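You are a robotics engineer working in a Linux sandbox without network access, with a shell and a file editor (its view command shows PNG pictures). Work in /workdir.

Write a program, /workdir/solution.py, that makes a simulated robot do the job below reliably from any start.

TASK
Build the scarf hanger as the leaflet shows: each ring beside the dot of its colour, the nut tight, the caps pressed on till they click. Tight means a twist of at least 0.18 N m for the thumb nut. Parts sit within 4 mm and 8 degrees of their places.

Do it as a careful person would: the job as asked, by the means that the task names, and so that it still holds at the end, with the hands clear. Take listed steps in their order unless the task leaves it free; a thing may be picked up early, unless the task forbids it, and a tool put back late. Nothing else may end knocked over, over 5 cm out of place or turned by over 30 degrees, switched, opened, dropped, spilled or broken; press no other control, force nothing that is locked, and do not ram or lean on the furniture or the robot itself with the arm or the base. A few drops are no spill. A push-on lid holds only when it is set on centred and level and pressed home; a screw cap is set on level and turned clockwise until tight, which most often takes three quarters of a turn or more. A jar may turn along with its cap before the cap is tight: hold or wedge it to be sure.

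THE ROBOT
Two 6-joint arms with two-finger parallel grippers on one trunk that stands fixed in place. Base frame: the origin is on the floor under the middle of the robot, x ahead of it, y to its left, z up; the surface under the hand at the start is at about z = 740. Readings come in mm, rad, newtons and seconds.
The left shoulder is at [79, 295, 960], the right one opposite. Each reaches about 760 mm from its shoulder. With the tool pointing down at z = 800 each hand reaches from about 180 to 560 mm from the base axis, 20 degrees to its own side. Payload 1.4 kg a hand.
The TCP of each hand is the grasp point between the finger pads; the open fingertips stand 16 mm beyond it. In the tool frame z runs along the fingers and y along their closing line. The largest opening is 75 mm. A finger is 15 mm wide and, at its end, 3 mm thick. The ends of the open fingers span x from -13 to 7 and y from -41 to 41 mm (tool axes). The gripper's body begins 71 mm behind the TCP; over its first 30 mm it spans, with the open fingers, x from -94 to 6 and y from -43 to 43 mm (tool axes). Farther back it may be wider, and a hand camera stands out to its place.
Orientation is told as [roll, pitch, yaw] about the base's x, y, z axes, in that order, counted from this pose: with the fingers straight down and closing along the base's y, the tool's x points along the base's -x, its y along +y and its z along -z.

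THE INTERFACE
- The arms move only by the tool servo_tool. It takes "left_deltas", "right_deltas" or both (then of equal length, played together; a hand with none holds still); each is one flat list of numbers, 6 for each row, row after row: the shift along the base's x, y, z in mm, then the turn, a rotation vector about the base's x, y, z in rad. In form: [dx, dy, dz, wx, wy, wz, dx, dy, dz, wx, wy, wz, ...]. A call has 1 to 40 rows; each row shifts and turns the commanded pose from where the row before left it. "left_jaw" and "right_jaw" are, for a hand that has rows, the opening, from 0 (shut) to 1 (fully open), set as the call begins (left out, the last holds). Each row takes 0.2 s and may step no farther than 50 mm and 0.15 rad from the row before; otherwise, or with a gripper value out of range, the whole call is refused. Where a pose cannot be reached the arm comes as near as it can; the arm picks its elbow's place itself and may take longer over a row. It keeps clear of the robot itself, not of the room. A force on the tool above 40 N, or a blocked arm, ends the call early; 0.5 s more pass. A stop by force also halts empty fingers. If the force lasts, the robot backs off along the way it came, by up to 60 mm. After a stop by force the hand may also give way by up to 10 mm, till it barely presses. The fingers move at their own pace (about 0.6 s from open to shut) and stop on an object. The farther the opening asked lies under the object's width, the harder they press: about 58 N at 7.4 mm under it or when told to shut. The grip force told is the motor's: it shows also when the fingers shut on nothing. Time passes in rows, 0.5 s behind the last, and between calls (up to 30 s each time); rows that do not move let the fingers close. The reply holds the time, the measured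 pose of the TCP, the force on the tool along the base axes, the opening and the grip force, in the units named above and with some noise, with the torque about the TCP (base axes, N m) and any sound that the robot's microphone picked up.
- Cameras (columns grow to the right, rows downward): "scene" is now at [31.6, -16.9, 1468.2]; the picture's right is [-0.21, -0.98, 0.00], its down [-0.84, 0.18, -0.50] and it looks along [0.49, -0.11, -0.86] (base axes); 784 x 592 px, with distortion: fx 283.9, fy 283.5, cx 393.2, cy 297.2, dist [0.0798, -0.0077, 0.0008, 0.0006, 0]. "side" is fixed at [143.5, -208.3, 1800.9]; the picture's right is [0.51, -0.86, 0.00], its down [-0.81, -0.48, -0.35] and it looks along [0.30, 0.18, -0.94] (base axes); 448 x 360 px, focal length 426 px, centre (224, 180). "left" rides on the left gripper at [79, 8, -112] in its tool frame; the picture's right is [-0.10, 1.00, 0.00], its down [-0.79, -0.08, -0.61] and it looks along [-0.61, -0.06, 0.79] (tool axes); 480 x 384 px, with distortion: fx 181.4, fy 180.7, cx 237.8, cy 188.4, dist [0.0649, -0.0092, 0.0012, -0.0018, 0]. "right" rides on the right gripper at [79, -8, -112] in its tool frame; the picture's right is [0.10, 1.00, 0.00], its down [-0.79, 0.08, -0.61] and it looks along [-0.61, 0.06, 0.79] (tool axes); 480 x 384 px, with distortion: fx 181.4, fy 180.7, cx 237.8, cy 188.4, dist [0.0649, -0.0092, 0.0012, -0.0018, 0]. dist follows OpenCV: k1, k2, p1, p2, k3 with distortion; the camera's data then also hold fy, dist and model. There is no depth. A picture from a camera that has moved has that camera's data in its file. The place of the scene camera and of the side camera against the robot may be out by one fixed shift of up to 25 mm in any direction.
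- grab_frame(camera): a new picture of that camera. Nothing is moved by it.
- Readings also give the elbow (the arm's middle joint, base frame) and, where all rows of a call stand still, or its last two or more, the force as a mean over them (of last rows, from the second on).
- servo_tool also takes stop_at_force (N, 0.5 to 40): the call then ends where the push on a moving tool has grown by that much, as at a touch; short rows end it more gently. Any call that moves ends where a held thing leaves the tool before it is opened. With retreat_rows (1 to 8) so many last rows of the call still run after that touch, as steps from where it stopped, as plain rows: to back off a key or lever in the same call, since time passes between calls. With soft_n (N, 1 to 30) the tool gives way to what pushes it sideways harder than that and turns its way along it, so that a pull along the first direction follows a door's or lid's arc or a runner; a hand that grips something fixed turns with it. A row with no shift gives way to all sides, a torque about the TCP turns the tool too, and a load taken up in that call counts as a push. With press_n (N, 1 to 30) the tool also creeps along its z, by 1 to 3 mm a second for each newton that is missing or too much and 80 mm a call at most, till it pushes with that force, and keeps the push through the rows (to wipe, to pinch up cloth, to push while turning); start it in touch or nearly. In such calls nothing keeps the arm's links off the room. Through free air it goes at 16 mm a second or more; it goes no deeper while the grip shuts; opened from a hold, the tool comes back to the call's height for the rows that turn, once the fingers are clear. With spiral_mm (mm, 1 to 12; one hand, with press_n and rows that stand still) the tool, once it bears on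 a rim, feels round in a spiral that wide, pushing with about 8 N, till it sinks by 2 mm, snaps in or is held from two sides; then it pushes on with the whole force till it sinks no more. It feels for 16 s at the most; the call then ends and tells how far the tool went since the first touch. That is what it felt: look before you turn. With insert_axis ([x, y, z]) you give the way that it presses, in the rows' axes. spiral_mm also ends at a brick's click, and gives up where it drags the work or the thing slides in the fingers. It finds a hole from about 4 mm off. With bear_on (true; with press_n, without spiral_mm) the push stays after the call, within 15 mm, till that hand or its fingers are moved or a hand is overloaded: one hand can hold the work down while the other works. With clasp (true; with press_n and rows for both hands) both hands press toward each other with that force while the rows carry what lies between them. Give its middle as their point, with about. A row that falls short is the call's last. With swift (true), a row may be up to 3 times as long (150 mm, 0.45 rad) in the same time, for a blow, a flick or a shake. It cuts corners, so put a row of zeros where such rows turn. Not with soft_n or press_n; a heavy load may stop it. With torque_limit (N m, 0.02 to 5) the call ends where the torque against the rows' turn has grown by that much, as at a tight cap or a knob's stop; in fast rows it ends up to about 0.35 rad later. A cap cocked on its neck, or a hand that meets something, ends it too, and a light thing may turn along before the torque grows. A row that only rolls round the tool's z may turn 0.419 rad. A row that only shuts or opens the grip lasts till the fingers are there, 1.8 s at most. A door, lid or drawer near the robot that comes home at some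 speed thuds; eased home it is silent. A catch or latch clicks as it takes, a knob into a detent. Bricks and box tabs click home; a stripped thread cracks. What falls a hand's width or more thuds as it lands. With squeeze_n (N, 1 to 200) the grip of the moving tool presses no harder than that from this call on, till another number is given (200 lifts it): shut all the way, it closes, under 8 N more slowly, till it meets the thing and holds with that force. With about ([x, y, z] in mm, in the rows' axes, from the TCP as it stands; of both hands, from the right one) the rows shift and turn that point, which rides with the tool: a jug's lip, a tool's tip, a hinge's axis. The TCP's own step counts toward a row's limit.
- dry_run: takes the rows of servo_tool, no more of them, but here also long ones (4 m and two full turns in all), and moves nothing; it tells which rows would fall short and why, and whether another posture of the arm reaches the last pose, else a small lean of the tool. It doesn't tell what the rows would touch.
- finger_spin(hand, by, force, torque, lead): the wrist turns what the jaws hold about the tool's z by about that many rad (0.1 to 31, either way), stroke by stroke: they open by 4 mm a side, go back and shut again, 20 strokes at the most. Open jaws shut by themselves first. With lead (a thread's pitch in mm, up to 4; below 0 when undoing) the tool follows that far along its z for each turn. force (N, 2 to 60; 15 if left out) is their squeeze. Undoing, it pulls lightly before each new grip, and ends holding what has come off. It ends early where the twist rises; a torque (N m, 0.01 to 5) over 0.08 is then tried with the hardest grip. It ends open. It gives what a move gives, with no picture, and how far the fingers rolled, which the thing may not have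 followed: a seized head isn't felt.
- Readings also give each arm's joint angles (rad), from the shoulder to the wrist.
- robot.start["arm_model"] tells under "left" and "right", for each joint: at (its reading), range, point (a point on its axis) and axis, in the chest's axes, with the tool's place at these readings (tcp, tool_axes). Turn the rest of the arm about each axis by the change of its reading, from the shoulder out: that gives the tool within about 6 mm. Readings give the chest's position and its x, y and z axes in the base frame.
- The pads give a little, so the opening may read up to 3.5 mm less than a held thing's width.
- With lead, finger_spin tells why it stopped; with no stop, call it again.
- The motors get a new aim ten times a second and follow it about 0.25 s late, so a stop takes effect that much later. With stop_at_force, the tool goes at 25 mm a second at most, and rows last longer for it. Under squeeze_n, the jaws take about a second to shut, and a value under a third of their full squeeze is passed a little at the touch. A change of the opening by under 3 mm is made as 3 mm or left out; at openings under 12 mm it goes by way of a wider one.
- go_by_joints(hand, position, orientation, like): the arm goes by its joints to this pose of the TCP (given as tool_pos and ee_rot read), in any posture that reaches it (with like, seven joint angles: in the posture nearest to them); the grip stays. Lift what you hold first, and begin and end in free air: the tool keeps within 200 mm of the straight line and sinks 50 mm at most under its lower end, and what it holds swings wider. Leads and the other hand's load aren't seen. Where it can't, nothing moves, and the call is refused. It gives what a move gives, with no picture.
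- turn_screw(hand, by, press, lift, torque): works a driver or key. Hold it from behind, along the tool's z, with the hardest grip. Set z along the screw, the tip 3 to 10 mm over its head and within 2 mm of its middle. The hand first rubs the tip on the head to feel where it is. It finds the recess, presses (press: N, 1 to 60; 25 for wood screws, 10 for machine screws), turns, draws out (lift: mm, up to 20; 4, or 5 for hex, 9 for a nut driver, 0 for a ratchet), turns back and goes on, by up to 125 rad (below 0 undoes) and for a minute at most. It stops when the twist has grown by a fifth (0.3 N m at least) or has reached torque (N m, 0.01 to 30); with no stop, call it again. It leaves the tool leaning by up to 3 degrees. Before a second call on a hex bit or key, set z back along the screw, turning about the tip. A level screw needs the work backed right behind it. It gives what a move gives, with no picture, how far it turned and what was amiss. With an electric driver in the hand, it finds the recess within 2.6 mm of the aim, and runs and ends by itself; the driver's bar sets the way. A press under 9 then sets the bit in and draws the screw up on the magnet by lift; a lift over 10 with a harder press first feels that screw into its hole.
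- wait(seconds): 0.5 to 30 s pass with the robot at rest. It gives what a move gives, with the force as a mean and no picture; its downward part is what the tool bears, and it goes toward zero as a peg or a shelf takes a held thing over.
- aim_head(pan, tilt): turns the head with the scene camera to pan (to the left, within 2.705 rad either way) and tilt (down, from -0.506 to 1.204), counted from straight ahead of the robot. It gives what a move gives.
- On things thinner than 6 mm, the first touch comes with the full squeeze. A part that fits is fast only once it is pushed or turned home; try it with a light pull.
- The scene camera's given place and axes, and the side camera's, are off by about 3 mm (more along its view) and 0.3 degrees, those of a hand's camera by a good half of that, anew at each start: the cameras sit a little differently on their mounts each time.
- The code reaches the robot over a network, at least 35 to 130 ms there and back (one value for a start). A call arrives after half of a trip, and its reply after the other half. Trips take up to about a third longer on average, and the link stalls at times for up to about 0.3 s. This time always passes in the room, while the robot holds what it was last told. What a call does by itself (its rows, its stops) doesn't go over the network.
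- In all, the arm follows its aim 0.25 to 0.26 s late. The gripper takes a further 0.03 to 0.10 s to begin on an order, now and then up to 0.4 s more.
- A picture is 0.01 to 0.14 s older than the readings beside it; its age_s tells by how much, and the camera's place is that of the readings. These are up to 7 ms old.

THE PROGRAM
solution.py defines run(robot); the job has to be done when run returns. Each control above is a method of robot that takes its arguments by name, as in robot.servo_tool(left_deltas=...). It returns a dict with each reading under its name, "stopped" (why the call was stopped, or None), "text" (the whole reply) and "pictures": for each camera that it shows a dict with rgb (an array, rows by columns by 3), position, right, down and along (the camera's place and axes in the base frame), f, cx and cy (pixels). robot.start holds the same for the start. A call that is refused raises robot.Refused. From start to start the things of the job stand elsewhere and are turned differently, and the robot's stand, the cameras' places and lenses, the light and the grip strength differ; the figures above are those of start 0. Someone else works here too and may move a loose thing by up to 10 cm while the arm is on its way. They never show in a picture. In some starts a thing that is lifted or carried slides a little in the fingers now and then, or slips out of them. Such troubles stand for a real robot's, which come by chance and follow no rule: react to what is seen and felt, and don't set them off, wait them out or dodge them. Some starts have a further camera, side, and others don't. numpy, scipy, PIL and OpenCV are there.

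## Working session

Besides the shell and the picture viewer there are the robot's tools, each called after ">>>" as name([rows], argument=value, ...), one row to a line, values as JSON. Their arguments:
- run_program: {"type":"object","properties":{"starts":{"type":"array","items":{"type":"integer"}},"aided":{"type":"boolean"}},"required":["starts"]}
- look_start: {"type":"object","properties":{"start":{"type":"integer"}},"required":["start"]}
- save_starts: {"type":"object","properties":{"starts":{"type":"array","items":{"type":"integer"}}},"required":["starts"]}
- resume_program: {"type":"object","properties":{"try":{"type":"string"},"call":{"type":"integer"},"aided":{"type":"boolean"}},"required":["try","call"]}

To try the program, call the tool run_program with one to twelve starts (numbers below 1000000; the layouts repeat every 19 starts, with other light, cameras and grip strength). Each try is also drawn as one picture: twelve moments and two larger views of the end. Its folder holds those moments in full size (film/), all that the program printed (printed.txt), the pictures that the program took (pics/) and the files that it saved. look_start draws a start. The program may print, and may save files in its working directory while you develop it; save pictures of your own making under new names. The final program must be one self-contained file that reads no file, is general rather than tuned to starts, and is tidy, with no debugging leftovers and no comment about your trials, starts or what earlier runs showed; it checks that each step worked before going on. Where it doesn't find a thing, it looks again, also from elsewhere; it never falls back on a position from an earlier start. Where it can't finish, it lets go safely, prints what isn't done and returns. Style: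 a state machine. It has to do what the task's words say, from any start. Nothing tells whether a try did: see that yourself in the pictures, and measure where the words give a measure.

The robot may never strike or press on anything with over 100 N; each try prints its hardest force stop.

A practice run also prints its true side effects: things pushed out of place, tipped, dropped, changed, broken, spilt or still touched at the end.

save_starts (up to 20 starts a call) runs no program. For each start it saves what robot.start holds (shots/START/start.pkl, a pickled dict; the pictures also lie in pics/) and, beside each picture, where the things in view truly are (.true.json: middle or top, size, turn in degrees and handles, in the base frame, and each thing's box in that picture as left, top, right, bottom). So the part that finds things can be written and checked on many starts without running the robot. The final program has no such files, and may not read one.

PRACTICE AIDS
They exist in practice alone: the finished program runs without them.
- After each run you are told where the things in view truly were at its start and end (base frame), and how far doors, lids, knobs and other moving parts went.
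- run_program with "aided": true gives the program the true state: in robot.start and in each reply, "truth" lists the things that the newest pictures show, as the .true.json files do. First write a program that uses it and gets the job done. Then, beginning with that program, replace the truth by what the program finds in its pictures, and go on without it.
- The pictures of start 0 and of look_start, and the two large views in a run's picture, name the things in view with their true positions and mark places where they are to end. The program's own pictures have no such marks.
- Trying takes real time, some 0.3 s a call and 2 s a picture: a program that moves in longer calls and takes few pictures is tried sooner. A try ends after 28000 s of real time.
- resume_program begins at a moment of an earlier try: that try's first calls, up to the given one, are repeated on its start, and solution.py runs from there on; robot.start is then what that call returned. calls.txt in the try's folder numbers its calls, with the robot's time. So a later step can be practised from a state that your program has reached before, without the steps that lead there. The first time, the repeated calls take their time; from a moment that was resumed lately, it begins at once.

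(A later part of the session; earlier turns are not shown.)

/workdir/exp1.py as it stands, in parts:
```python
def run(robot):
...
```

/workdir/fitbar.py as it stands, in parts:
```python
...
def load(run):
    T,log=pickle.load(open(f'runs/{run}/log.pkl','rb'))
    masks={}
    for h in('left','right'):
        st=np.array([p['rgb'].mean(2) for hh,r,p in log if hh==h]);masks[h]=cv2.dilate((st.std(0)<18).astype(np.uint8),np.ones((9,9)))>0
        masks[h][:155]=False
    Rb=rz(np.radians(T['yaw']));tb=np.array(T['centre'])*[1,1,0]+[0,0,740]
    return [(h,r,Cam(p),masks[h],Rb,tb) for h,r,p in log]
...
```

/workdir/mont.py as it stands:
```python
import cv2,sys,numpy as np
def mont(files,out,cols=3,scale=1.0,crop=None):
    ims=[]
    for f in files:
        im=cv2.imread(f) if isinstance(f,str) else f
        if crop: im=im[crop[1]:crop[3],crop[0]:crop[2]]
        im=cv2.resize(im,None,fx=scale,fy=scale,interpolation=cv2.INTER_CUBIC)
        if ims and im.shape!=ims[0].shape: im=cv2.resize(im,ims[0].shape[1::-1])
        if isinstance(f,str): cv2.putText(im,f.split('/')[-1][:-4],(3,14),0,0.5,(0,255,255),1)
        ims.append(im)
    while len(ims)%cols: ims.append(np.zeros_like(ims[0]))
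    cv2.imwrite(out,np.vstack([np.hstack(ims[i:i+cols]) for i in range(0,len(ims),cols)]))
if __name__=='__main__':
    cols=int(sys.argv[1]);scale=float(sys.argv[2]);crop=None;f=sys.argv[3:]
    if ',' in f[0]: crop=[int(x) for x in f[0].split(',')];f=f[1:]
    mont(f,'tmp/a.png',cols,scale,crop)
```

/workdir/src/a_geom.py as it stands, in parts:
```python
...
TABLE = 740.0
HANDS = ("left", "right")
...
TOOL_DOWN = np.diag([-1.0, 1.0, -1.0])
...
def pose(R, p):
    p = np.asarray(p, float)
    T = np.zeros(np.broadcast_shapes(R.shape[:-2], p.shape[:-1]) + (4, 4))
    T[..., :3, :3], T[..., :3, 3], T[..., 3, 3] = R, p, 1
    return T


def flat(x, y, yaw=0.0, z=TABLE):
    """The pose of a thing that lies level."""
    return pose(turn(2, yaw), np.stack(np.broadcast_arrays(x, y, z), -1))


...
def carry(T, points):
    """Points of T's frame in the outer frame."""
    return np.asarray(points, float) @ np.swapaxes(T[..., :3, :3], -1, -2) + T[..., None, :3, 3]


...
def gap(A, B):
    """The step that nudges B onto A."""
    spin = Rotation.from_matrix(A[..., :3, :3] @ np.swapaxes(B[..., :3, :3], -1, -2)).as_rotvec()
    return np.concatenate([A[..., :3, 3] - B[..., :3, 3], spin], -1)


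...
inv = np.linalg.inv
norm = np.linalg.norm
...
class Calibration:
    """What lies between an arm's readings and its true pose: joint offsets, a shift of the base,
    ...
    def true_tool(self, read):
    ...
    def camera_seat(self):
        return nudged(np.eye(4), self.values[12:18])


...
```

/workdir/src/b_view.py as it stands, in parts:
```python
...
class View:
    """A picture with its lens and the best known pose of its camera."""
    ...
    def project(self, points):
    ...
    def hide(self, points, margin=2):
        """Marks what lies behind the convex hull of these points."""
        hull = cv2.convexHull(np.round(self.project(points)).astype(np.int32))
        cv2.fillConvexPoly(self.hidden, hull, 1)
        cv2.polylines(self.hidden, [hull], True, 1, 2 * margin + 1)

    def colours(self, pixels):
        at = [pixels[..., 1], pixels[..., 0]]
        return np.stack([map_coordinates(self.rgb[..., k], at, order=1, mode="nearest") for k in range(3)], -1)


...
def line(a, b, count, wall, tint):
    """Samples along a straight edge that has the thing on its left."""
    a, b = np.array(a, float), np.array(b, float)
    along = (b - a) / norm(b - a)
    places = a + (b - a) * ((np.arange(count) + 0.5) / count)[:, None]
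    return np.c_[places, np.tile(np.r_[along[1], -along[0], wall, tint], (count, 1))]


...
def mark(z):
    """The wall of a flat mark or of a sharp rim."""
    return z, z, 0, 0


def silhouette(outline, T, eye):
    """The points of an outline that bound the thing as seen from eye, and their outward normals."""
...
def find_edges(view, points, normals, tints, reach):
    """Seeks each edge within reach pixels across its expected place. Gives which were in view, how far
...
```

```bash
cd /workdir; R=$(ls -d runs/* | tail -1); echo $R; head -20 $R/printed.txt; python3 mont.py 5 1.35 130,80,360,250 $(ls $R/pics/*_left.png | tail -18) $(ls $R/pics/*_right.png | tail -6)
```

```text
runs/005_start14
(0, 0, -10) [ 1.9 -1.   1.4] [ 0.04  0.07 -0.52  0.16 -0.12 -0.17] [-0.1  0.4  0.2]
(0, 0, 0) [ 1.9 -1.   1.4] [ 0.04  0.13 -0.61  0.25 -0.12 -0.17] [0.7 0.7 1. ]
(0, 0, 0) [ 1.9 -1.   1.4] [ 0.04  0.13 -0.61  0.25 -0.12 -0.17] [0.4 0.8 1.3]
(0.5, 0, 0) [ 1.4 -1.   1.4] [ 0.01  0.04 -0.44  0.18 -0.12 -0.14] [-0.1  1.   0.3]
(0.5, 0, 0) [ 1.  -0.7  1.4] [ 0.03 -0.02 -0.34  0.19 -0.11 -0.04] [-0.6  1.   0.4]
(0.5, 0, 0) [ 0.5 -0.7  1.3] [-0.   -0.1  -0.16  0.09 -0.11 -0.01] [-0.4  0.5  1.2]
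(0.5, 0, 0) [ 0.  -0.6  0.9] [-0.03 -0.18  0.07 -0.06 -0.11  0.01] [-0.3  0.8  0.3]
(0.5, 0, 0) [ 0.4 -1.   0.4] [-0.04 -0.02 -0.1  -0.05 -0.12  0.03] [-0.7  0.3 -0.3]
(0.5, 0, 0) [-0.1 -1.   0.4] [-0.08 -0.11  0.07 -0.13 -0.12  0.06] [-1.1  0.7  0.1]
(-0.5, 0, 0) [ 0.4 -1.   0.4] [-0.04 -0.02 -0.1  -0.05 -0.12  0.03] [ 0.1 -0.3 -0.4]
(-0.5, 0, 0) [ 0.9 -1.   0.4] [-0.01  0.08 -0.27  0.02 -0.12 -0.  ] [-1.2  0.9  0.1]
(-1, 0, 0) [ 1.7 -1.3  0.4] [ 0.01  0.27 -0.6   0.16 -0.11 -0.02] [-0.2 -0.4 -0.1]
(-1, 0, 0) [ 0.7 -0.2 -1.6] [ 0.07  0.46 -0.4   0.11 -0.11 -0.08] [ 0.2  0.5 -0.8]
(-1, 0, 0) [ 0.4  0.3 -2.2] [ 0.1   0.51 -0.32  0.09 -0.11 -0.12] [ 0.6 -0.7 -1.4]
(0, 1, 0) [ 0.4 -0.7 -2.2] [-0.01  0.62 -0.52  0.18 -0.11 -0.01] [ 1.7 -1.7  0.4]
(0, 1, 0) [-0.4 -0.4 -2.2] [-0.04  0.55 -0.37  0.22 -0.11 -0.04] [ 1.1 -0.3 -0.5]
(0, 1, 0) [-0.1 -0.9 -2.2] [-0.06  0.66 -0.56  0.3  -0.11  0.1 ] [ 1.4 -0.6 -0.7]
(0, 1, 0) [-0.5 -1.1 -2.2] [-0.11  0.72 -0.64  0.44 -0.11  0.15] [ 1.1 -1.   0.2]
(0, -1, 0) [-0.5 -0.2 -2.2] [-0.01  0.62 -0.47  0.36 -0.11 -0.  ] [ 0.9 -0.8 -0.2]
(0, -1, 0) [-0.7  0.2 -2.3] [ 0.02  0.55 -0.32  0.28 -0.11 -0.03] [-0.5 -0.4 -0.5]
```

View /workdir/tmp/a.png

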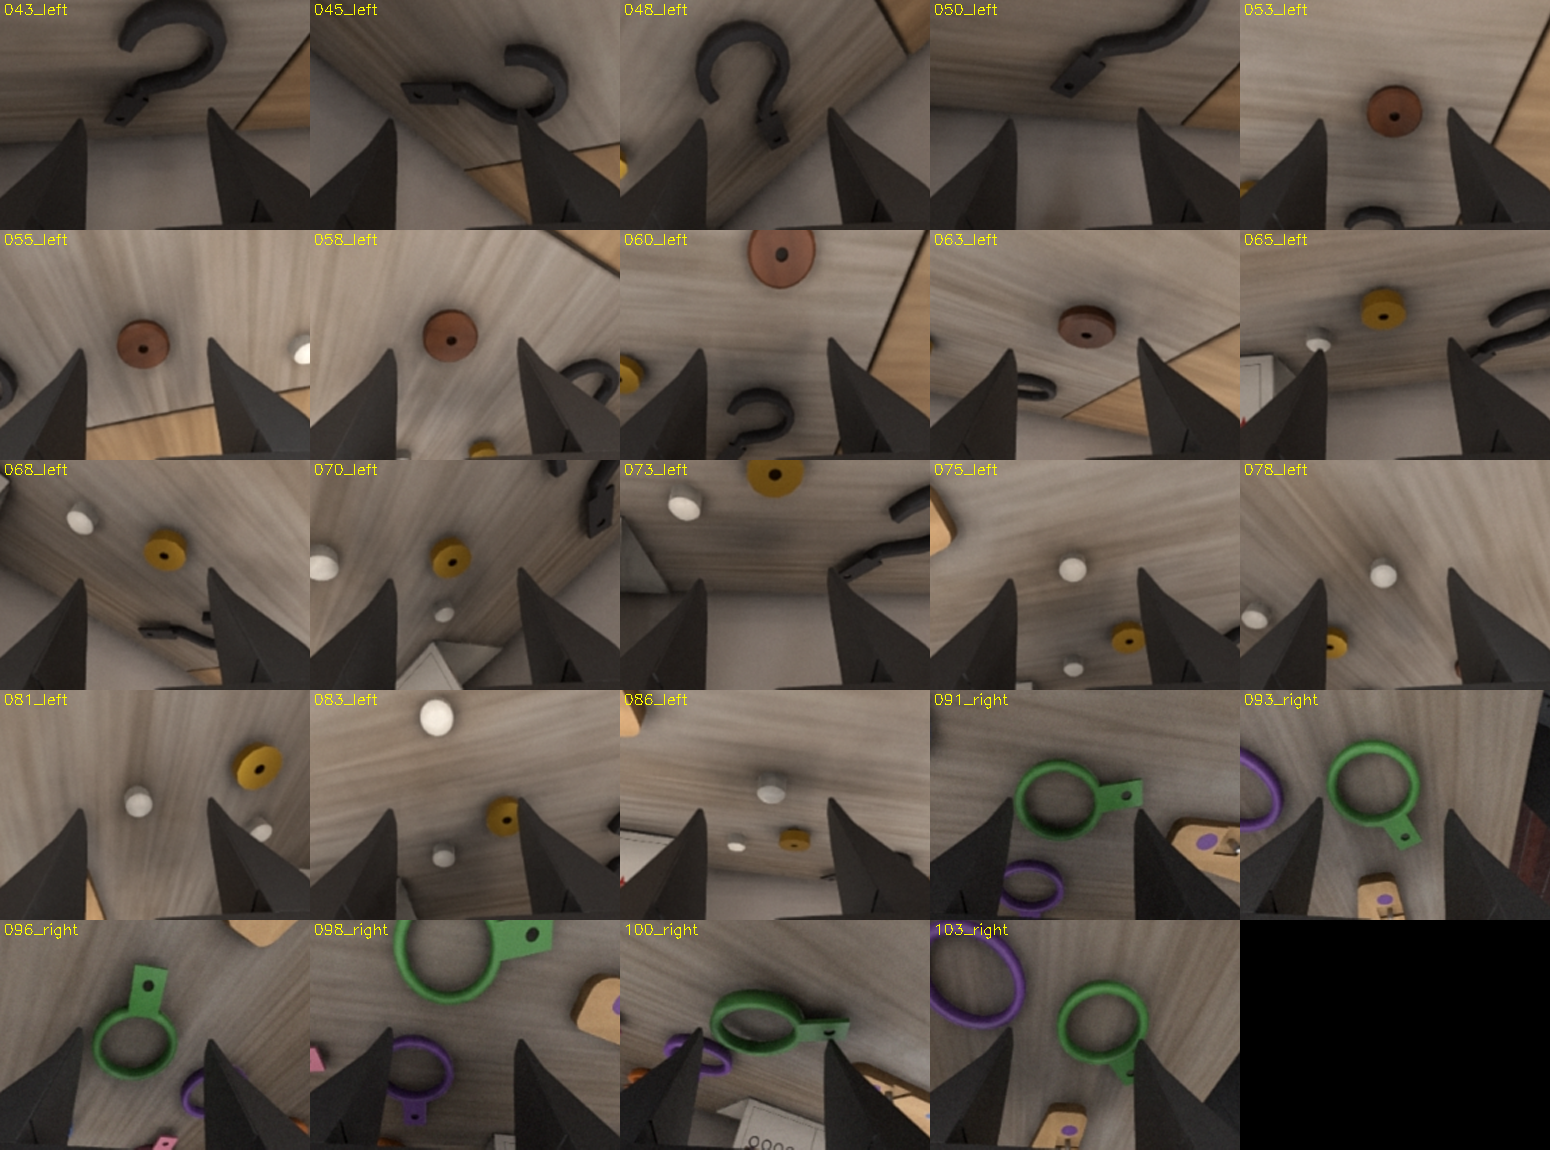

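```bash
cd /workdir; cat > shp0.py <<'E'
exec(open('src/a_geom.py').read());exec(open('src/b_view.py').read())
import pickle
from scipy.optimize import least_squares
np.set_printoptions(precision=2,suppress=True,linewidth=170)
O=pickle.load(open('tmp/true.pkl','rb'))
def calib(k):
    obs=[o for o in O[k*28:k*28+28] if o[6]>130];h=obs[0][0];c=Calibration(h)
    read=np.array([pose(o[3],o[2]) for o in obs]);true=np.array([pose(o[5],o[4]) for o in obs])
    m=np.eye(4)
    def f(x):
        c.values=x*c.SPREAD
        return np.r_[(gap(c.true_tool(read)@c.camera_seat(),true)*[2,2,2,400,400,400]).ravel(),x]
    r=least_squares(f,np.zeros(18));f(r.x);return c
CAL={'left':calib(2),'right':calib(3)}
def view(h,read,pic):
    v=View(pic);c=CAL[h];v.pose=c.true_tool(read)@c.camera_seat()@inv(read)@v.pose;return v
LL,RL=pickle.load(open('runs/005_start14/log.pkl','rb'))
PV={}
for h,L in(('left',LL),('right',RL)):
    for e in L:
        if e[0]=='pic': PV.setdefault(e[1],[]).append((view(h,e[2],e[4]),e[5],CAL[h].true_tool(e[2])))
def rect(v,T,z,xr,yr,k):
    X,Y=np.meshgrid(np.arange(xr[0],xr[1],1/k),np.arange(yr[1],yr[0],-1/k))
    uv=v.project(carry(T,np.stack([X,Y,0*X+z],-1))).astype(np.float32)
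    return cv2.remap(v.rgb[...,::-1].copy(),uv[...,0],uv[...,1],cv2.INTER_CUBIC)
if __name__=='__main__':
    ims=[]
    for v,T in [(PV['hook'][i][0],flat(603,378,np.radians(63))) for i in(1,2)]+[(PV['ring'][i][0],flat(396,-277,np.radians(19))) for i in(0,2)]:
        im=np.clip(rect(v,T,10.5,(-35,35),(-60,60),6)*2,0,255).astype(np.uint8)
        for x in range(-30,40,10): cv2.line(im,((x+35)*6,0),((x+35)*6,999),(0,255,0) if x else (0,0,255),1)
        for y in range(-50,60,10): cv2.line(im,(0,(60-y)*6),(999,(60-y)*6),(0,255,0) if y else (0,0,255),1)
        ims.append(im)
    cv2.imwrite('tmp/a.png',np.hstack(ims))
E
python3 shp0.py
```

```text
(no output)
```

View /workdir/tmp/a.png

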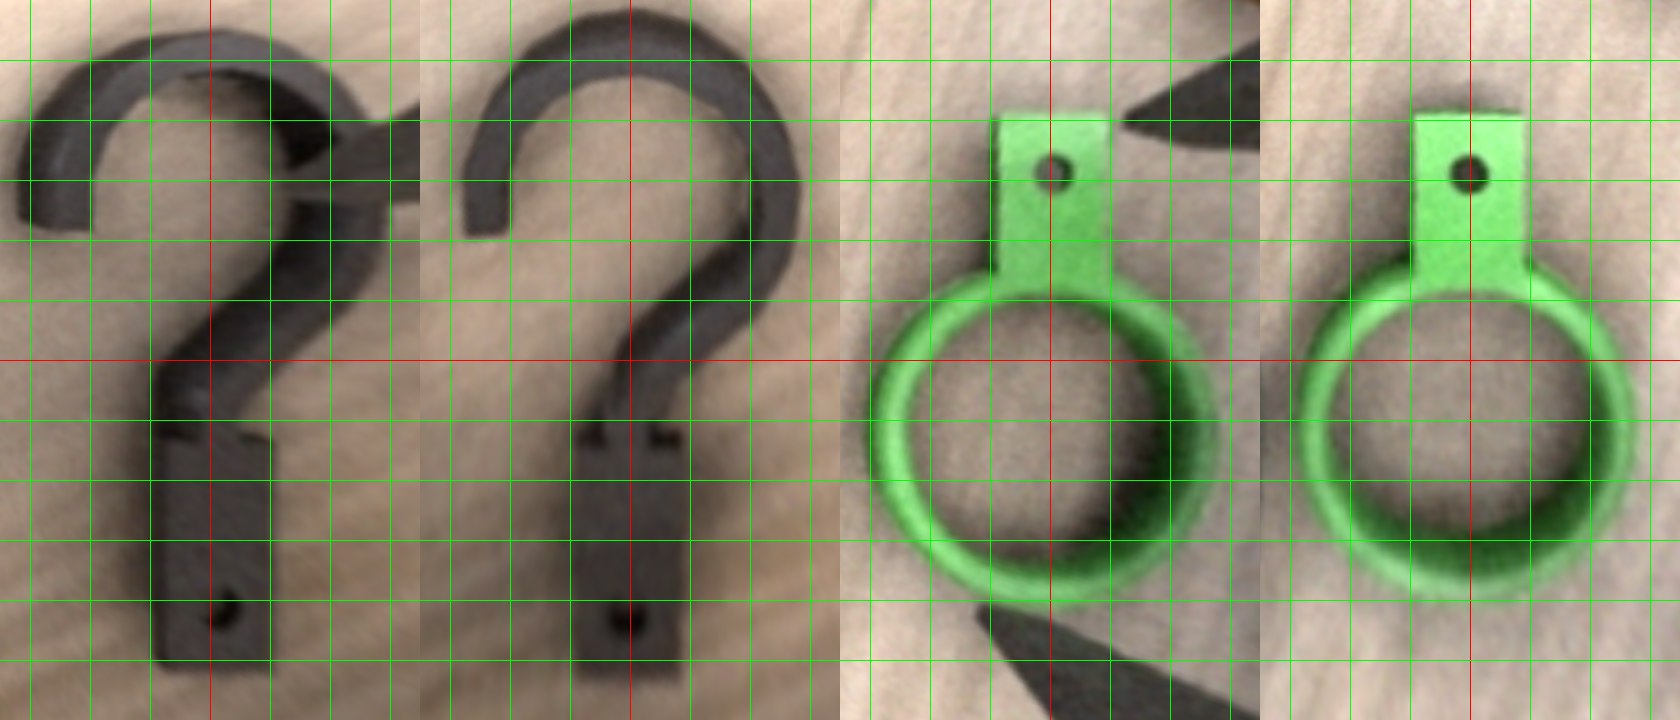

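```bash
cd /workdir; cat > shp1.py <<'E'
exec(open('shp0.py').read().split("if __name__")[0])
DARK=-np.ones(3)/3
def ring(s):
    t=np.array([-.7,1,-.3]);w=(0,11,s['r0'],s['r1']);tab=(s['tb'],s['tt'],0,0);c=(0,-s['D']);a=s['tw'];e=s['te']
    return np.vstack([arc(c,s['R'],44,w,t,(120,420)),arc(c,s['Ri'],36,w,t,(120,420),True),line((a,-13),(a,e-1),8,tab,t),line((a-1,e),(1-a,e),6,tab,t),line((-a,e-1),(-a,-13),8,tab,t),arc((0,0),s['h'],12,mark(s['tt']),np.array([0,.5,0]),hollow=True)])
RS=dict(r0=2.,r1=2.5,tb=7.,tt=11.,D=43.,tw=9.,te=10.,R=29.,Ri=23.,h=3.2)
def hook(s):
    w=(0,11,s['r0'],s['r1']);tab=(s['tb'],s['tt'],0,0);c=np.array([0,s['C']]);a=s['tw'];e=s['te'];R,Ri=s['R'],s['Ri']
    A=np.array([s['ax'],51.]);B=np.array([s['bx'],41.]);d=(A-B)/norm(A-B);n=np.array([d[1],-d[0]])*(R-Ri)/2
    return np.vstack([arc(c,R,44,w,DARK,(-25,185)),arc(c,Ri,32,w,DARK,(-25,185),True),line(B+n,A+n,6,w,DARK),line(A-n,B-n,6,w,DARK),
      line((a,1-e),(a,27),12,tab,DARK),line((1-a,-e),(a-1,-e),6,tab,DARK),line((-a,27),(-a,1-e),12,tab,DARK),arc((0,0),s['h'],12,mark(s['tt']),-2*DARK,hollow=True)])
HS=dict(r0=2.,r1=2.5,tb=7.,tt=11.,C=68.,tw=9.,te=11.,R=29.,Ri=21.,h=3.5,ax=17.,bx=4.)
def disc(s): t=np.array([1,-.8,-.2]);return np.vstack([arc((0,0),s['R'],40,(0,s['H'],s['r0'],s['r1']),t),arc((0,0),s['h'],12,mark(s['H']),np.array([.7,0,0]),hollow=True)])
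def nut(s): t=np.array([.6,.4,-1]);return np.vstack([arc((0,0),s['R'],40,(0,s['H'],s['r0'],s['r1']),t),arc((0,0),s['h'],12,mark(s['H']),np.array([.4,.3,0]),hollow=True)])
def cap(s): return arc((0,0),s['R'],32,(s['B'],s['H'],s['r0'],s['r1']),np.array([-.2,0,1.]))
def balance(v):
    m=np.median(v.rgb[20:150,100:380].reshape(-1,3),0);v.rgb=v.rgb/m
def mask(v,T):
    for s in(-1,1): v.hide(carry(T,[(x,s*y,z) for x,y,z in[(0,37.5,17),(7,41,12),(-8,37.5,12),(-60,37.5,-50),(10,37.5,-10),(-10,85,-55),(0,37.5,-70)]]))
for L in PV.values():
    for v,_,T in L: balance(v);mask(v,T)
def joint(name,fn,s,views,T0,fixed=()):
    s=dict(s);keys=[k for k in s if k not in fixed];Ts=[T0]*len(views);sp=np.array([10,10,1,.005,.005,.3 if name in('ring','hook') else .001])
    for it in range(8):
        H=np.eye(len(keys))*.2;b=0;O0=fn(s)
        for i,v in enumerate(views):
            f=Fit(v,O0,T0,sp,(8,5,3,2,1.5) if it==0 else (2,1.5),begin=Ts[i]);Ts[i]=f.pose
            P,N=silhouette(O0,f.pose,v.pose[:3,3]);seen,off,st,sl=find_edges(v,P,N,O0[:,8:],1.5)
            Js=np.array([((silhouette(fn({**s,k:s[k]+.01}),f.pose,v.pose[:3,3])[0]-P)*sl).sum(1)/.01 for k in keys]).T
            Jp=np.c_[sl,np.cross(P-f.pose[:3,3],sl)];w=(seen&(st>.03))/(.35**2+off**2)
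            A=np.linalg.inv((Jp.T*w)@Jp+np.diag(sp**-2.));Bm=(Js.T*w)@Jp
            H=H+(Js.T*w)@Js-Bm@A@Bm.T;b=b+Js.T@(w*off)-Bm@A@(Jp.T@(w*off)+gap(T0,f.pose)*sp**-2.)
        for k,x in zip(keys,np.linalg.solve(H,b)): s[k]+=x
    print(name,{k:round(float(x),2) for k,x in s.items()})
    ims=[]
    for v,T in zip(views,Ts):
        f=Fit(v,fn(s),T0,sp,(2,1.5),begin=T);print('   ',gap(f.pose,T0)[:3],round(f.share,2),f.count,round(f.swell,2),np.median(np.abs(f.misses[f.agree])).round(2))
        u=v.project(silhouette(fn(s),f.pose,v.pose[:3,3])[0]);c=np.round(u.mean(0)).astype(int);h=60 if name in('ring','hook') else 30;k=150/h
        im=cv2.resize(cv2.getRectSubPix(np.clip(v.rgb[...,::-1]*140,0,255).astype(np.uint8),(2*h+1,2*h+1),(float(c[0]),float(c[1]))),(300,300),interpolation=cv2.INTER_CUBIC)
        for q,g in zip(u,f.agree): cv2.circle(im,tuple(np.round((q-c+h+.5)*300/(2*h+1)-.5).astype(int)),1,(0,255,255) if g else (0,0,255),-1)
        ims.append(im)
    return np.hstack((ims+[0*im]*5)[:5])
def at(x,y,a,dy): return flat(x,y,np.radians(a))@flat(0,dy,0,0)
vs=lambda k:[e[0] for e in PV[k]]
rows=[joint('ring',ring,RS,vs('ring')[:5],at(396,-277,19,31)),joint('hook',hook,HS,vs('hook'),at(603,378,63,-43)),
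joint('disc',disc,dict(R=18.,H=9.,r0=.5,r1=1.,h=3.5),vs('disc'),at(455,393,0,0)),joint('nut',nut,dict(R=14.,H=13.,r0=.5,r1=1.,h=3.),vs('nut'),at(540,289,0,0)),
joint('cap',cap,dict(R=8.5,H=13.5,B=10.,r0=1.,r1=3.),vs('cap'),at(468,260,0,0))]
cv2.imwrite('tmp/a.png',np.vstack(rows))
E
python3 shp1.py
```

```text
ring {'r0': 4.8, 'r1': 0.45, 'tb': 9.74, 'tt': 12.06, 'D': 43.33, 'tw': 8.9, 'te': 9.94, 'R': 28.63, 'Ri': 23.27, 'h': 3.17}
    [-0.1  -0.15 -0.05] 0.68 76 -0.03 0.08
    [ 0.89 -0.63  0.47] 0.71 81 -0.02 0.06
    [-0.42  0.13 -0.42] 0.8 91 -0.0 0.11
    [-0.21 -0.13  0.3 ] 0.86 98 0.0 0.08
    [-9.93 -3.69 -0.64] 0.33 36 0.01 0.2
hook {'r0': 2.84, 'r1': 1.52, 'tb': 7.43, 'tt': 10.84, 'C': 68.08, 'tw': 9.08, 'te': 10.23, 'R': 28.53, 'Ri': 20.76, 'h': 3.17, 'ax': 17.32, 'bx': 6.3}
    [-1.44  2.13 -0.16] 0.72 93 0.02 0.09
    [-0.95  1.79  0.29] 0.76 88 -0.02 0.08
    [-0.77 -0.15  0.3 ] 0.72 94 -0.06 0.12
    [-0.76  3.59 -0.35] 0.74 96 0.02 0.08
disc {'R': 17.78, 'H': 10.2, 'r0': 4.35, 'r1': 3.3, 'h': 3.1}
    [ 0.4   2.46 -0.46] 0.92 48 0.01 0.08
    [ 0.26  1.72 -0.02] 0.81 42 0.02 0.07
    [-0.23  0.45 -0.24] 0.98 51 -0.01 0.07
    [-0.08  2.34  1.13] 0.92 48 -0.04 0.07
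    [-1.23  1.67 -0.46] 0.75 39 0.01 0.07
nut {'R': 13.67, 'H': 12.15, 'r0': 0.5, 'r1': 0.36, 'h': 2.78}
    [ 0.48  0.63 -0.15] 0.62 32 0.01 0.06
    [ 0.55  2.   -0.08] 0.63 33 0.03 0.04
    [ 1.03 -0.7   0.16] 0.65 34 0.0 0.05
    [-0.22  2.2   0.73] 0.42 22 -0.11 0.08
cap {'R': 8.7, 'H': 12.54, 'B': 9.22, 'r0': 0.41, 'r1': 4.54}
    [ 1.77 -0.69  0.08] 1.0 32 0.05 0.04
    [1.54 2.03 0.03] 0.97 31 0.01 0.05
    [ 0.08 -1.64 -0.02] 0.97 31 -0.03 0.06
    [ 1.61  0.79 -0.04] 1.0 32 -0.01 0.06
    [ 2.11  0.92 -0.08] 0.97 31 -0.01 0.06
```

View /workdir/tmp/a.png

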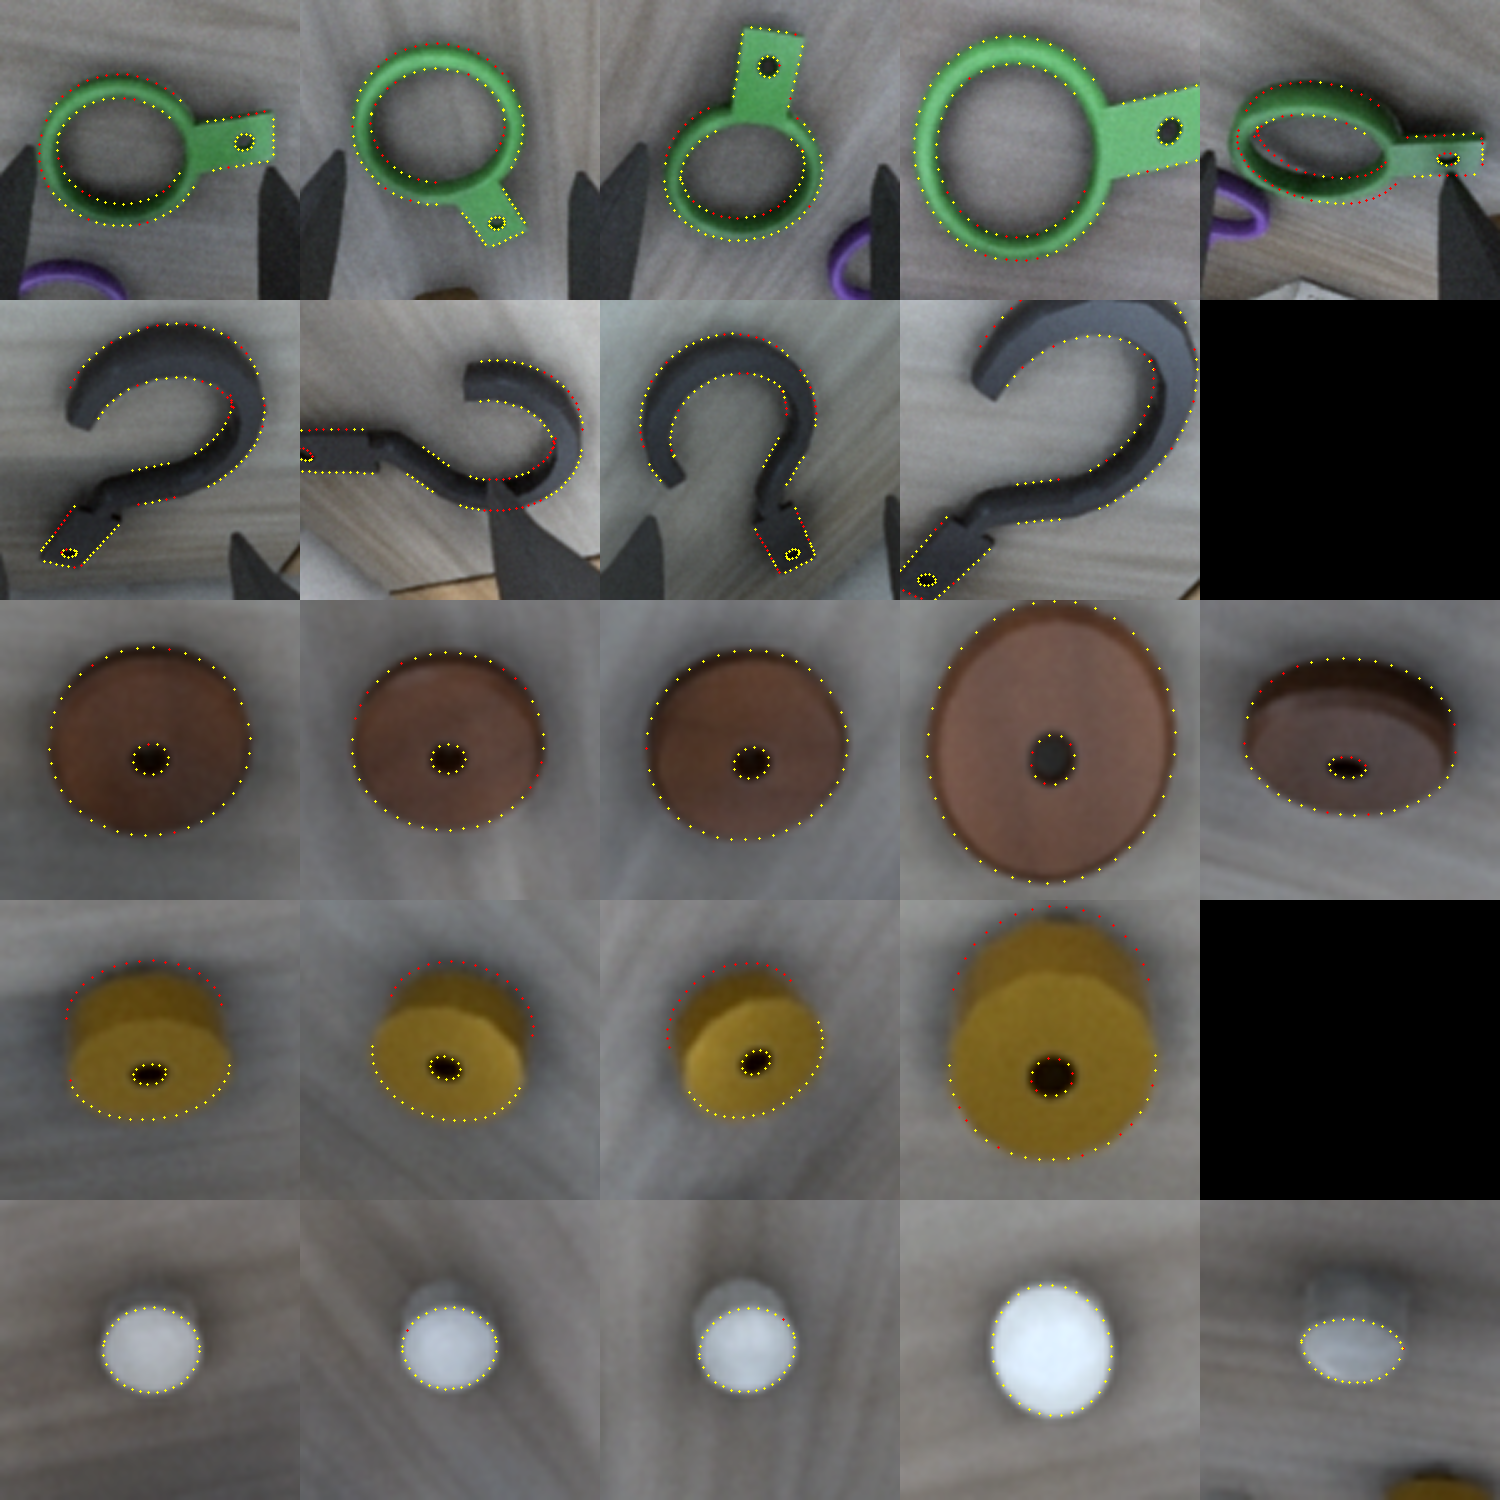

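```bash
cd /workdir; cat > col2.py <<'E'
exec(open('src/a_geom.py').read());exec(open('src/b_view.py').read())
import pickle,json
np.set_printoptions(precision=2,suppress=True,linewidth=170)
S={}
for s in range(19):
    d=pickle.load(open(f'shots/{s}/start.pkl','rb'));v=View(d['pictures']['scene'])
    X,Y=np.meshgrid(np.arange(380,560,4),np.arange(-350,350,4));c=v.colours(v.project(np.stack([X,Y,0*X+TABLE],-1))).reshape(-1,3)
    m=np.median(c,0)
    for _ in range(3): m=np.median(c[np.abs(np.log((c+1)/m)).max(1)<.25],0)
    f=lambda c:np.stack([np.log((c[...,0]+.03)/(c[...,1]+.03)),np.log((c[...,2]+.03)/(c[...,1]+.03)),np.log(c.mean(-1)+.03)],-1)
    F=f(cv2.GaussianBlur(v.rgb,(0,0),.5)/m);k=0
    S.setdefault('table',[]).append(np.r_[m/m[1],m[1]/100][[0,2,3]])
    for t in json.load(open(f'shots/{s}/pics/000_scene.true.json'))['things']:
        n=t['name']
        if n=='hanger ring': n+=str(k);k+=1
        if 'box' not in t or not any(w in n for w in('hanger','ring cap','nut','disc')): continue
        b=t['box'];P=F[b[1]:b[3]+1,b[0]:b[2]+1].reshape(-1,3)
        if len(P)==0: continue
        key=P[:,2] if 'cap' in n else -P[:,2] if 'hook' in n else np.hypot(P[:,0],P[:,1])
        S.setdefault(n,[]).append(np.median(P[key>=np.quantile(key,.6 if 'bar' in n else .8)],0))
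for n,a in S.items(): a=np.array(a);print(n,len(a),np.median(a,0),np.quantile(a,.1,0),np.quantile(a,.9,0))
# finger tips
rows=[]
for h in('left','right'):
    ims=[np.asarray(pickle.load(open(f'shots/{s}/start.pkl','rb'))['pictures'][h]['rgb'],float) for s in range(19)]
    im=np.median(ims,0)[150:220,160:320];im=cv2.resize(np.clip(im*1.4,0,255).astype(np.uint8),None,fx=8,fy=8,interpolation=cv2.INTER_CUBIC)
    d=pickle.load(open(f'shots/1/start.pkl','rb'));v=View(d['pictures'][h]);T=pose(Rotation.from_euler('xyz',d[h+'_ee_rot']).as_matrix()@TOOL_DOWN,d[h+'_tool_pos'])
    for sy in(-1,1):
        for p,col in (((0,37.5,16),(0,0,255)),((-13,37.5,0),(0,255,0)),((7,41,8),(255,0,0)),((7,37.5,8),(255,255,0)),((7,46,-10),(255,0,0)),((-30,37.5,-20),(0,255,0))):
            u=v.project(carry(T,[np.array(p)*[1,sy,1]]))[0];cv2.circle(im,tuple(np.round((u-[160,150]+.5)*8).astype(int)),3,col,-1)
    rows.append(im)
cv2.imwrite('tmp/a.png',cv2.resize(np.vstack(rows),None,fx=.7,fy=.7))
E
python3 col2.py
```

```text
table 19 [1.11 0.88 1.29] [1.09 0.84 1.22] [1.16 0.9  1.63]
hanger bar 19 [ 0.12 -0.21  0.21] [ 0.09 -0.23  0.14] [ 0.13 -0.18  0.29]
hanger ring0 17 [ 0.36  0.21 -0.15] [ 0.31  0.2  -0.24] [ 0.38  0.23 -0.03]
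hanger ring1 18 [ 0.43 -0.51 -0.46] [ 0.39 -0.61 -0.6 ] [ 0.46 -0.43 -0.38]
hanger ring2 19 [-0.42 -0.35 -0.21] [-0.47 -0.41 -0.34] [-0.39 -0.32 -0.08]
hanger ring3 18 [-0.33  0.47 -0.13] [-0.38  0.42 -0.23] [-0.3   0.5   0.02]
hanger ring4 19 [ 0.25  0.58 -0.26] [ 0.2   0.54 -0.32] [ 0.3   0.66 -0.14]
hanger hook 15 [-0.02  0.07 -1.06] [-0.05  0.03 -1.16] [ 0.01  0.08 -0.89]
thumb nut 17 [ 0.19 -0.87 -0.35] [ 0.13 -0.95 -0.71] [ 0.22 -0.69 -0.12]
ring cap 90 [-0.08  0.07  0.53] [-0.12  0.06  0.42] [-0.06  0.1   0.62]
clamp disc 15 [ 0.35 -0.24 -0.73] [ 0.28 -0.27 -0.94] [ 0.38 -0.17 -0.53]
```

View /workdir/tmp/a.png

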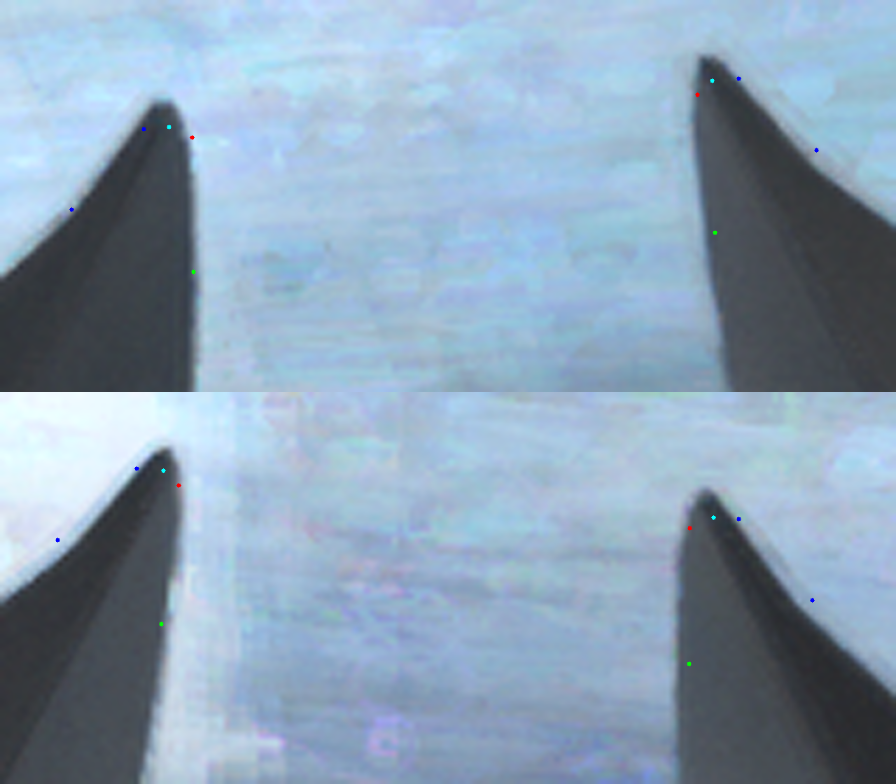

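```bash
cd /workdir; cat > fing.py <<'E'
exec(open('src/a_geom.py').read());exec(open('src/b_view.py').read())
import pickle,json
np.set_printoptions(precision=2,suppress=True,linewidth=170)
def tool(d,h): return pose(Rotation.from_euler('xyz',d[h+'_ee_rot']).as_matrix()@TOOL_DOWN,d[h+'_tool_pos'])
for run in('004_start10','004_start14'):
    T,log=pickle.load(open(f'runs/{run}/log.pkl','rb'))
    for h in HANDS:
        M=np.array([(inv(tool(r,h))@View(p).pose)[:3,3] for hh,r,p in log if hh==h]);d=pickle.load(open(f'shots/{run[9:]}/start.pkl','rb'))
        print(run,h,M.mean(0),M.std(0),(inv(tool(d,h))@View(d['pictures'][h]).pose)[:3,3])
V=[]
for s in range(19):
    d=pickle.load(open(f'shots/{s}/start.pkl','rb'))
    for h in HANDS:
        v=View(d['pictures'][h]);v.pose=inv(tool(d,h))@v.pose;v.rgb/=np.median(v.rgb[100:200,200:280]);V.append((h,v,v.pose[:3,3].copy()))
# polylines on the +y finger: inner face's far edge, tip, outer edge
A=np.array([[-24,37.5,-12],[-18,37.5,-5],[-12,37.5,2],[-7,37.5,8],[-2,37.5,14]]);B=np.array([[7,40.5,11],[7,42,5],[7,43.5,-1],[7,45,-7]]);C=np.array([[6,38.8,15.]])
P=np.vstack([A,C,B]);N=np.array([[0,-1,0.]]*5+[[.8,0,.6]]+[[0,.9,.4]]*4)
def both(P): return np.vstack([P,P*[1,-1,1]])
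sh=np.zeros((38,3))
for it in range(8):
    num=np.zeros(10);den=np.zeros(10);res=[]
    for i,(h,v,p0) in enumerate(V):
        for reach in ((5,3) if it==0 else (2,2)):
            v.pose[:3,3]=p0+sh[i]
            seen,off,st,sl=find_edges(v,both(P),both(N),np.tile(-np.ones(3)/3,(20,1)),reach)
            w=(st>.1)/(.3**2+off**2*(.1 if it<2 else 1));sh[i]-=np.linalg.solve((sl.T*w)@sl+np.eye(3)/9,sl.T@(w*off)+sh[i]/9)
        v.pose[:3,3]=p0+sh[i];seen,off,st,sl=find_edges(v,both(P),both(N),np.tile(-np.ones(3)/3,(20,1)),2)
        w=(st>.1)/(.3**2+off**2);g=(sl*both(N)).sum(1);num+=(w*g*off).reshape(2,10).sum(0);den+=(w*g*g).reshape(2,10).sum(0);res.append(np.where(st>.1,off,np.nan))
    P=P+N*(num/den)[:,None];m=sh.mean(0);m2=(sh[::2]+sh[1::2]).mean(0)/2;P=P-m*[1,0,1];sh-=m*[1,0,1]
print(P.round(2).tolist());print(sh[::2].mean(0),sh[1::2].mean(0),sh[::2].std(0),sh[1::2].std(0));res=np.array(res);print(np.nanmedian(np.abs(res),0));print(np.nanmedian(res[::2],0))
print('start10',sh[20],sh[21],'start14',sh[28],sh[29])
for k in(0,1):
    p=np.array([x[2] for x in V[k::2]]);print([np.corrcoef(p[:,j],sh[k::2,j])[0,1].round(2) for j in range(3)])
E
python3 fing.py
```

```text
004_start10 left [  79.81    7.43 -112.46] [0.26 0.69 0.17] [  79.99    7.55 -112.17]
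004_start10 right [  78.86   -8.05 -111.35] [0.42 0.27 0.16] [  78.57   -7.94 -111.76]
004_start14 left [  79.28    6.86 -112.33] [0.68 0.4  0.2 ] [  79.69    7.04 -112.51]
004_start14 right [  78.71   -7.69 -111.16] [0.26 0.36 0.17] [  78.64   -7.69 -111.18]
[[-25.6, 37.72, -8.92], [-19.6, 37.41, -1.92], [-13.6, 37.3, 5.08], [-8.6, 37.37, 11.08], [-3.6, 37.81, 17.08], [4.46, 38.8, 18.12], [5.4, 40.91, 14.26], [5.4, 41.97, 8.07], [5.4, 43.07, 1.89], [5.4, 44.15, -4.3]]
[-0.3   0.5   0.69] [ 0.3  -0.   -0.69] [1.82 1.44 1.78] [1.45 1.24 1.79]
[0.09 0.08 0.07 0.09 0.08 0.07 0.08 0.06 0.04 0.07 0.08 0.08 0.11 0.09 0.08 0.06 0.08 0.05 0.08 0.09]
[-0.08 -0.04  0.01 -0.04  0.08  0.02 -0.07 -0.02 -0.01 -0.    0.03  0.04  0.05  0.06 -0.05 -0.06  0.08  0.04  0.04  0.01]
start10 [-0.18 -0.26  1.46] [1.76 2.92 2.22] start14 [-0.69  1.29  0.59] [0.2  0.23 0.15]
[np.float64(-0.62), np.float64(-0.72), np.float64(-0.21)]
[np.float64(-0.59), np.float64(-0.38), np.float64(-0.46)]
```

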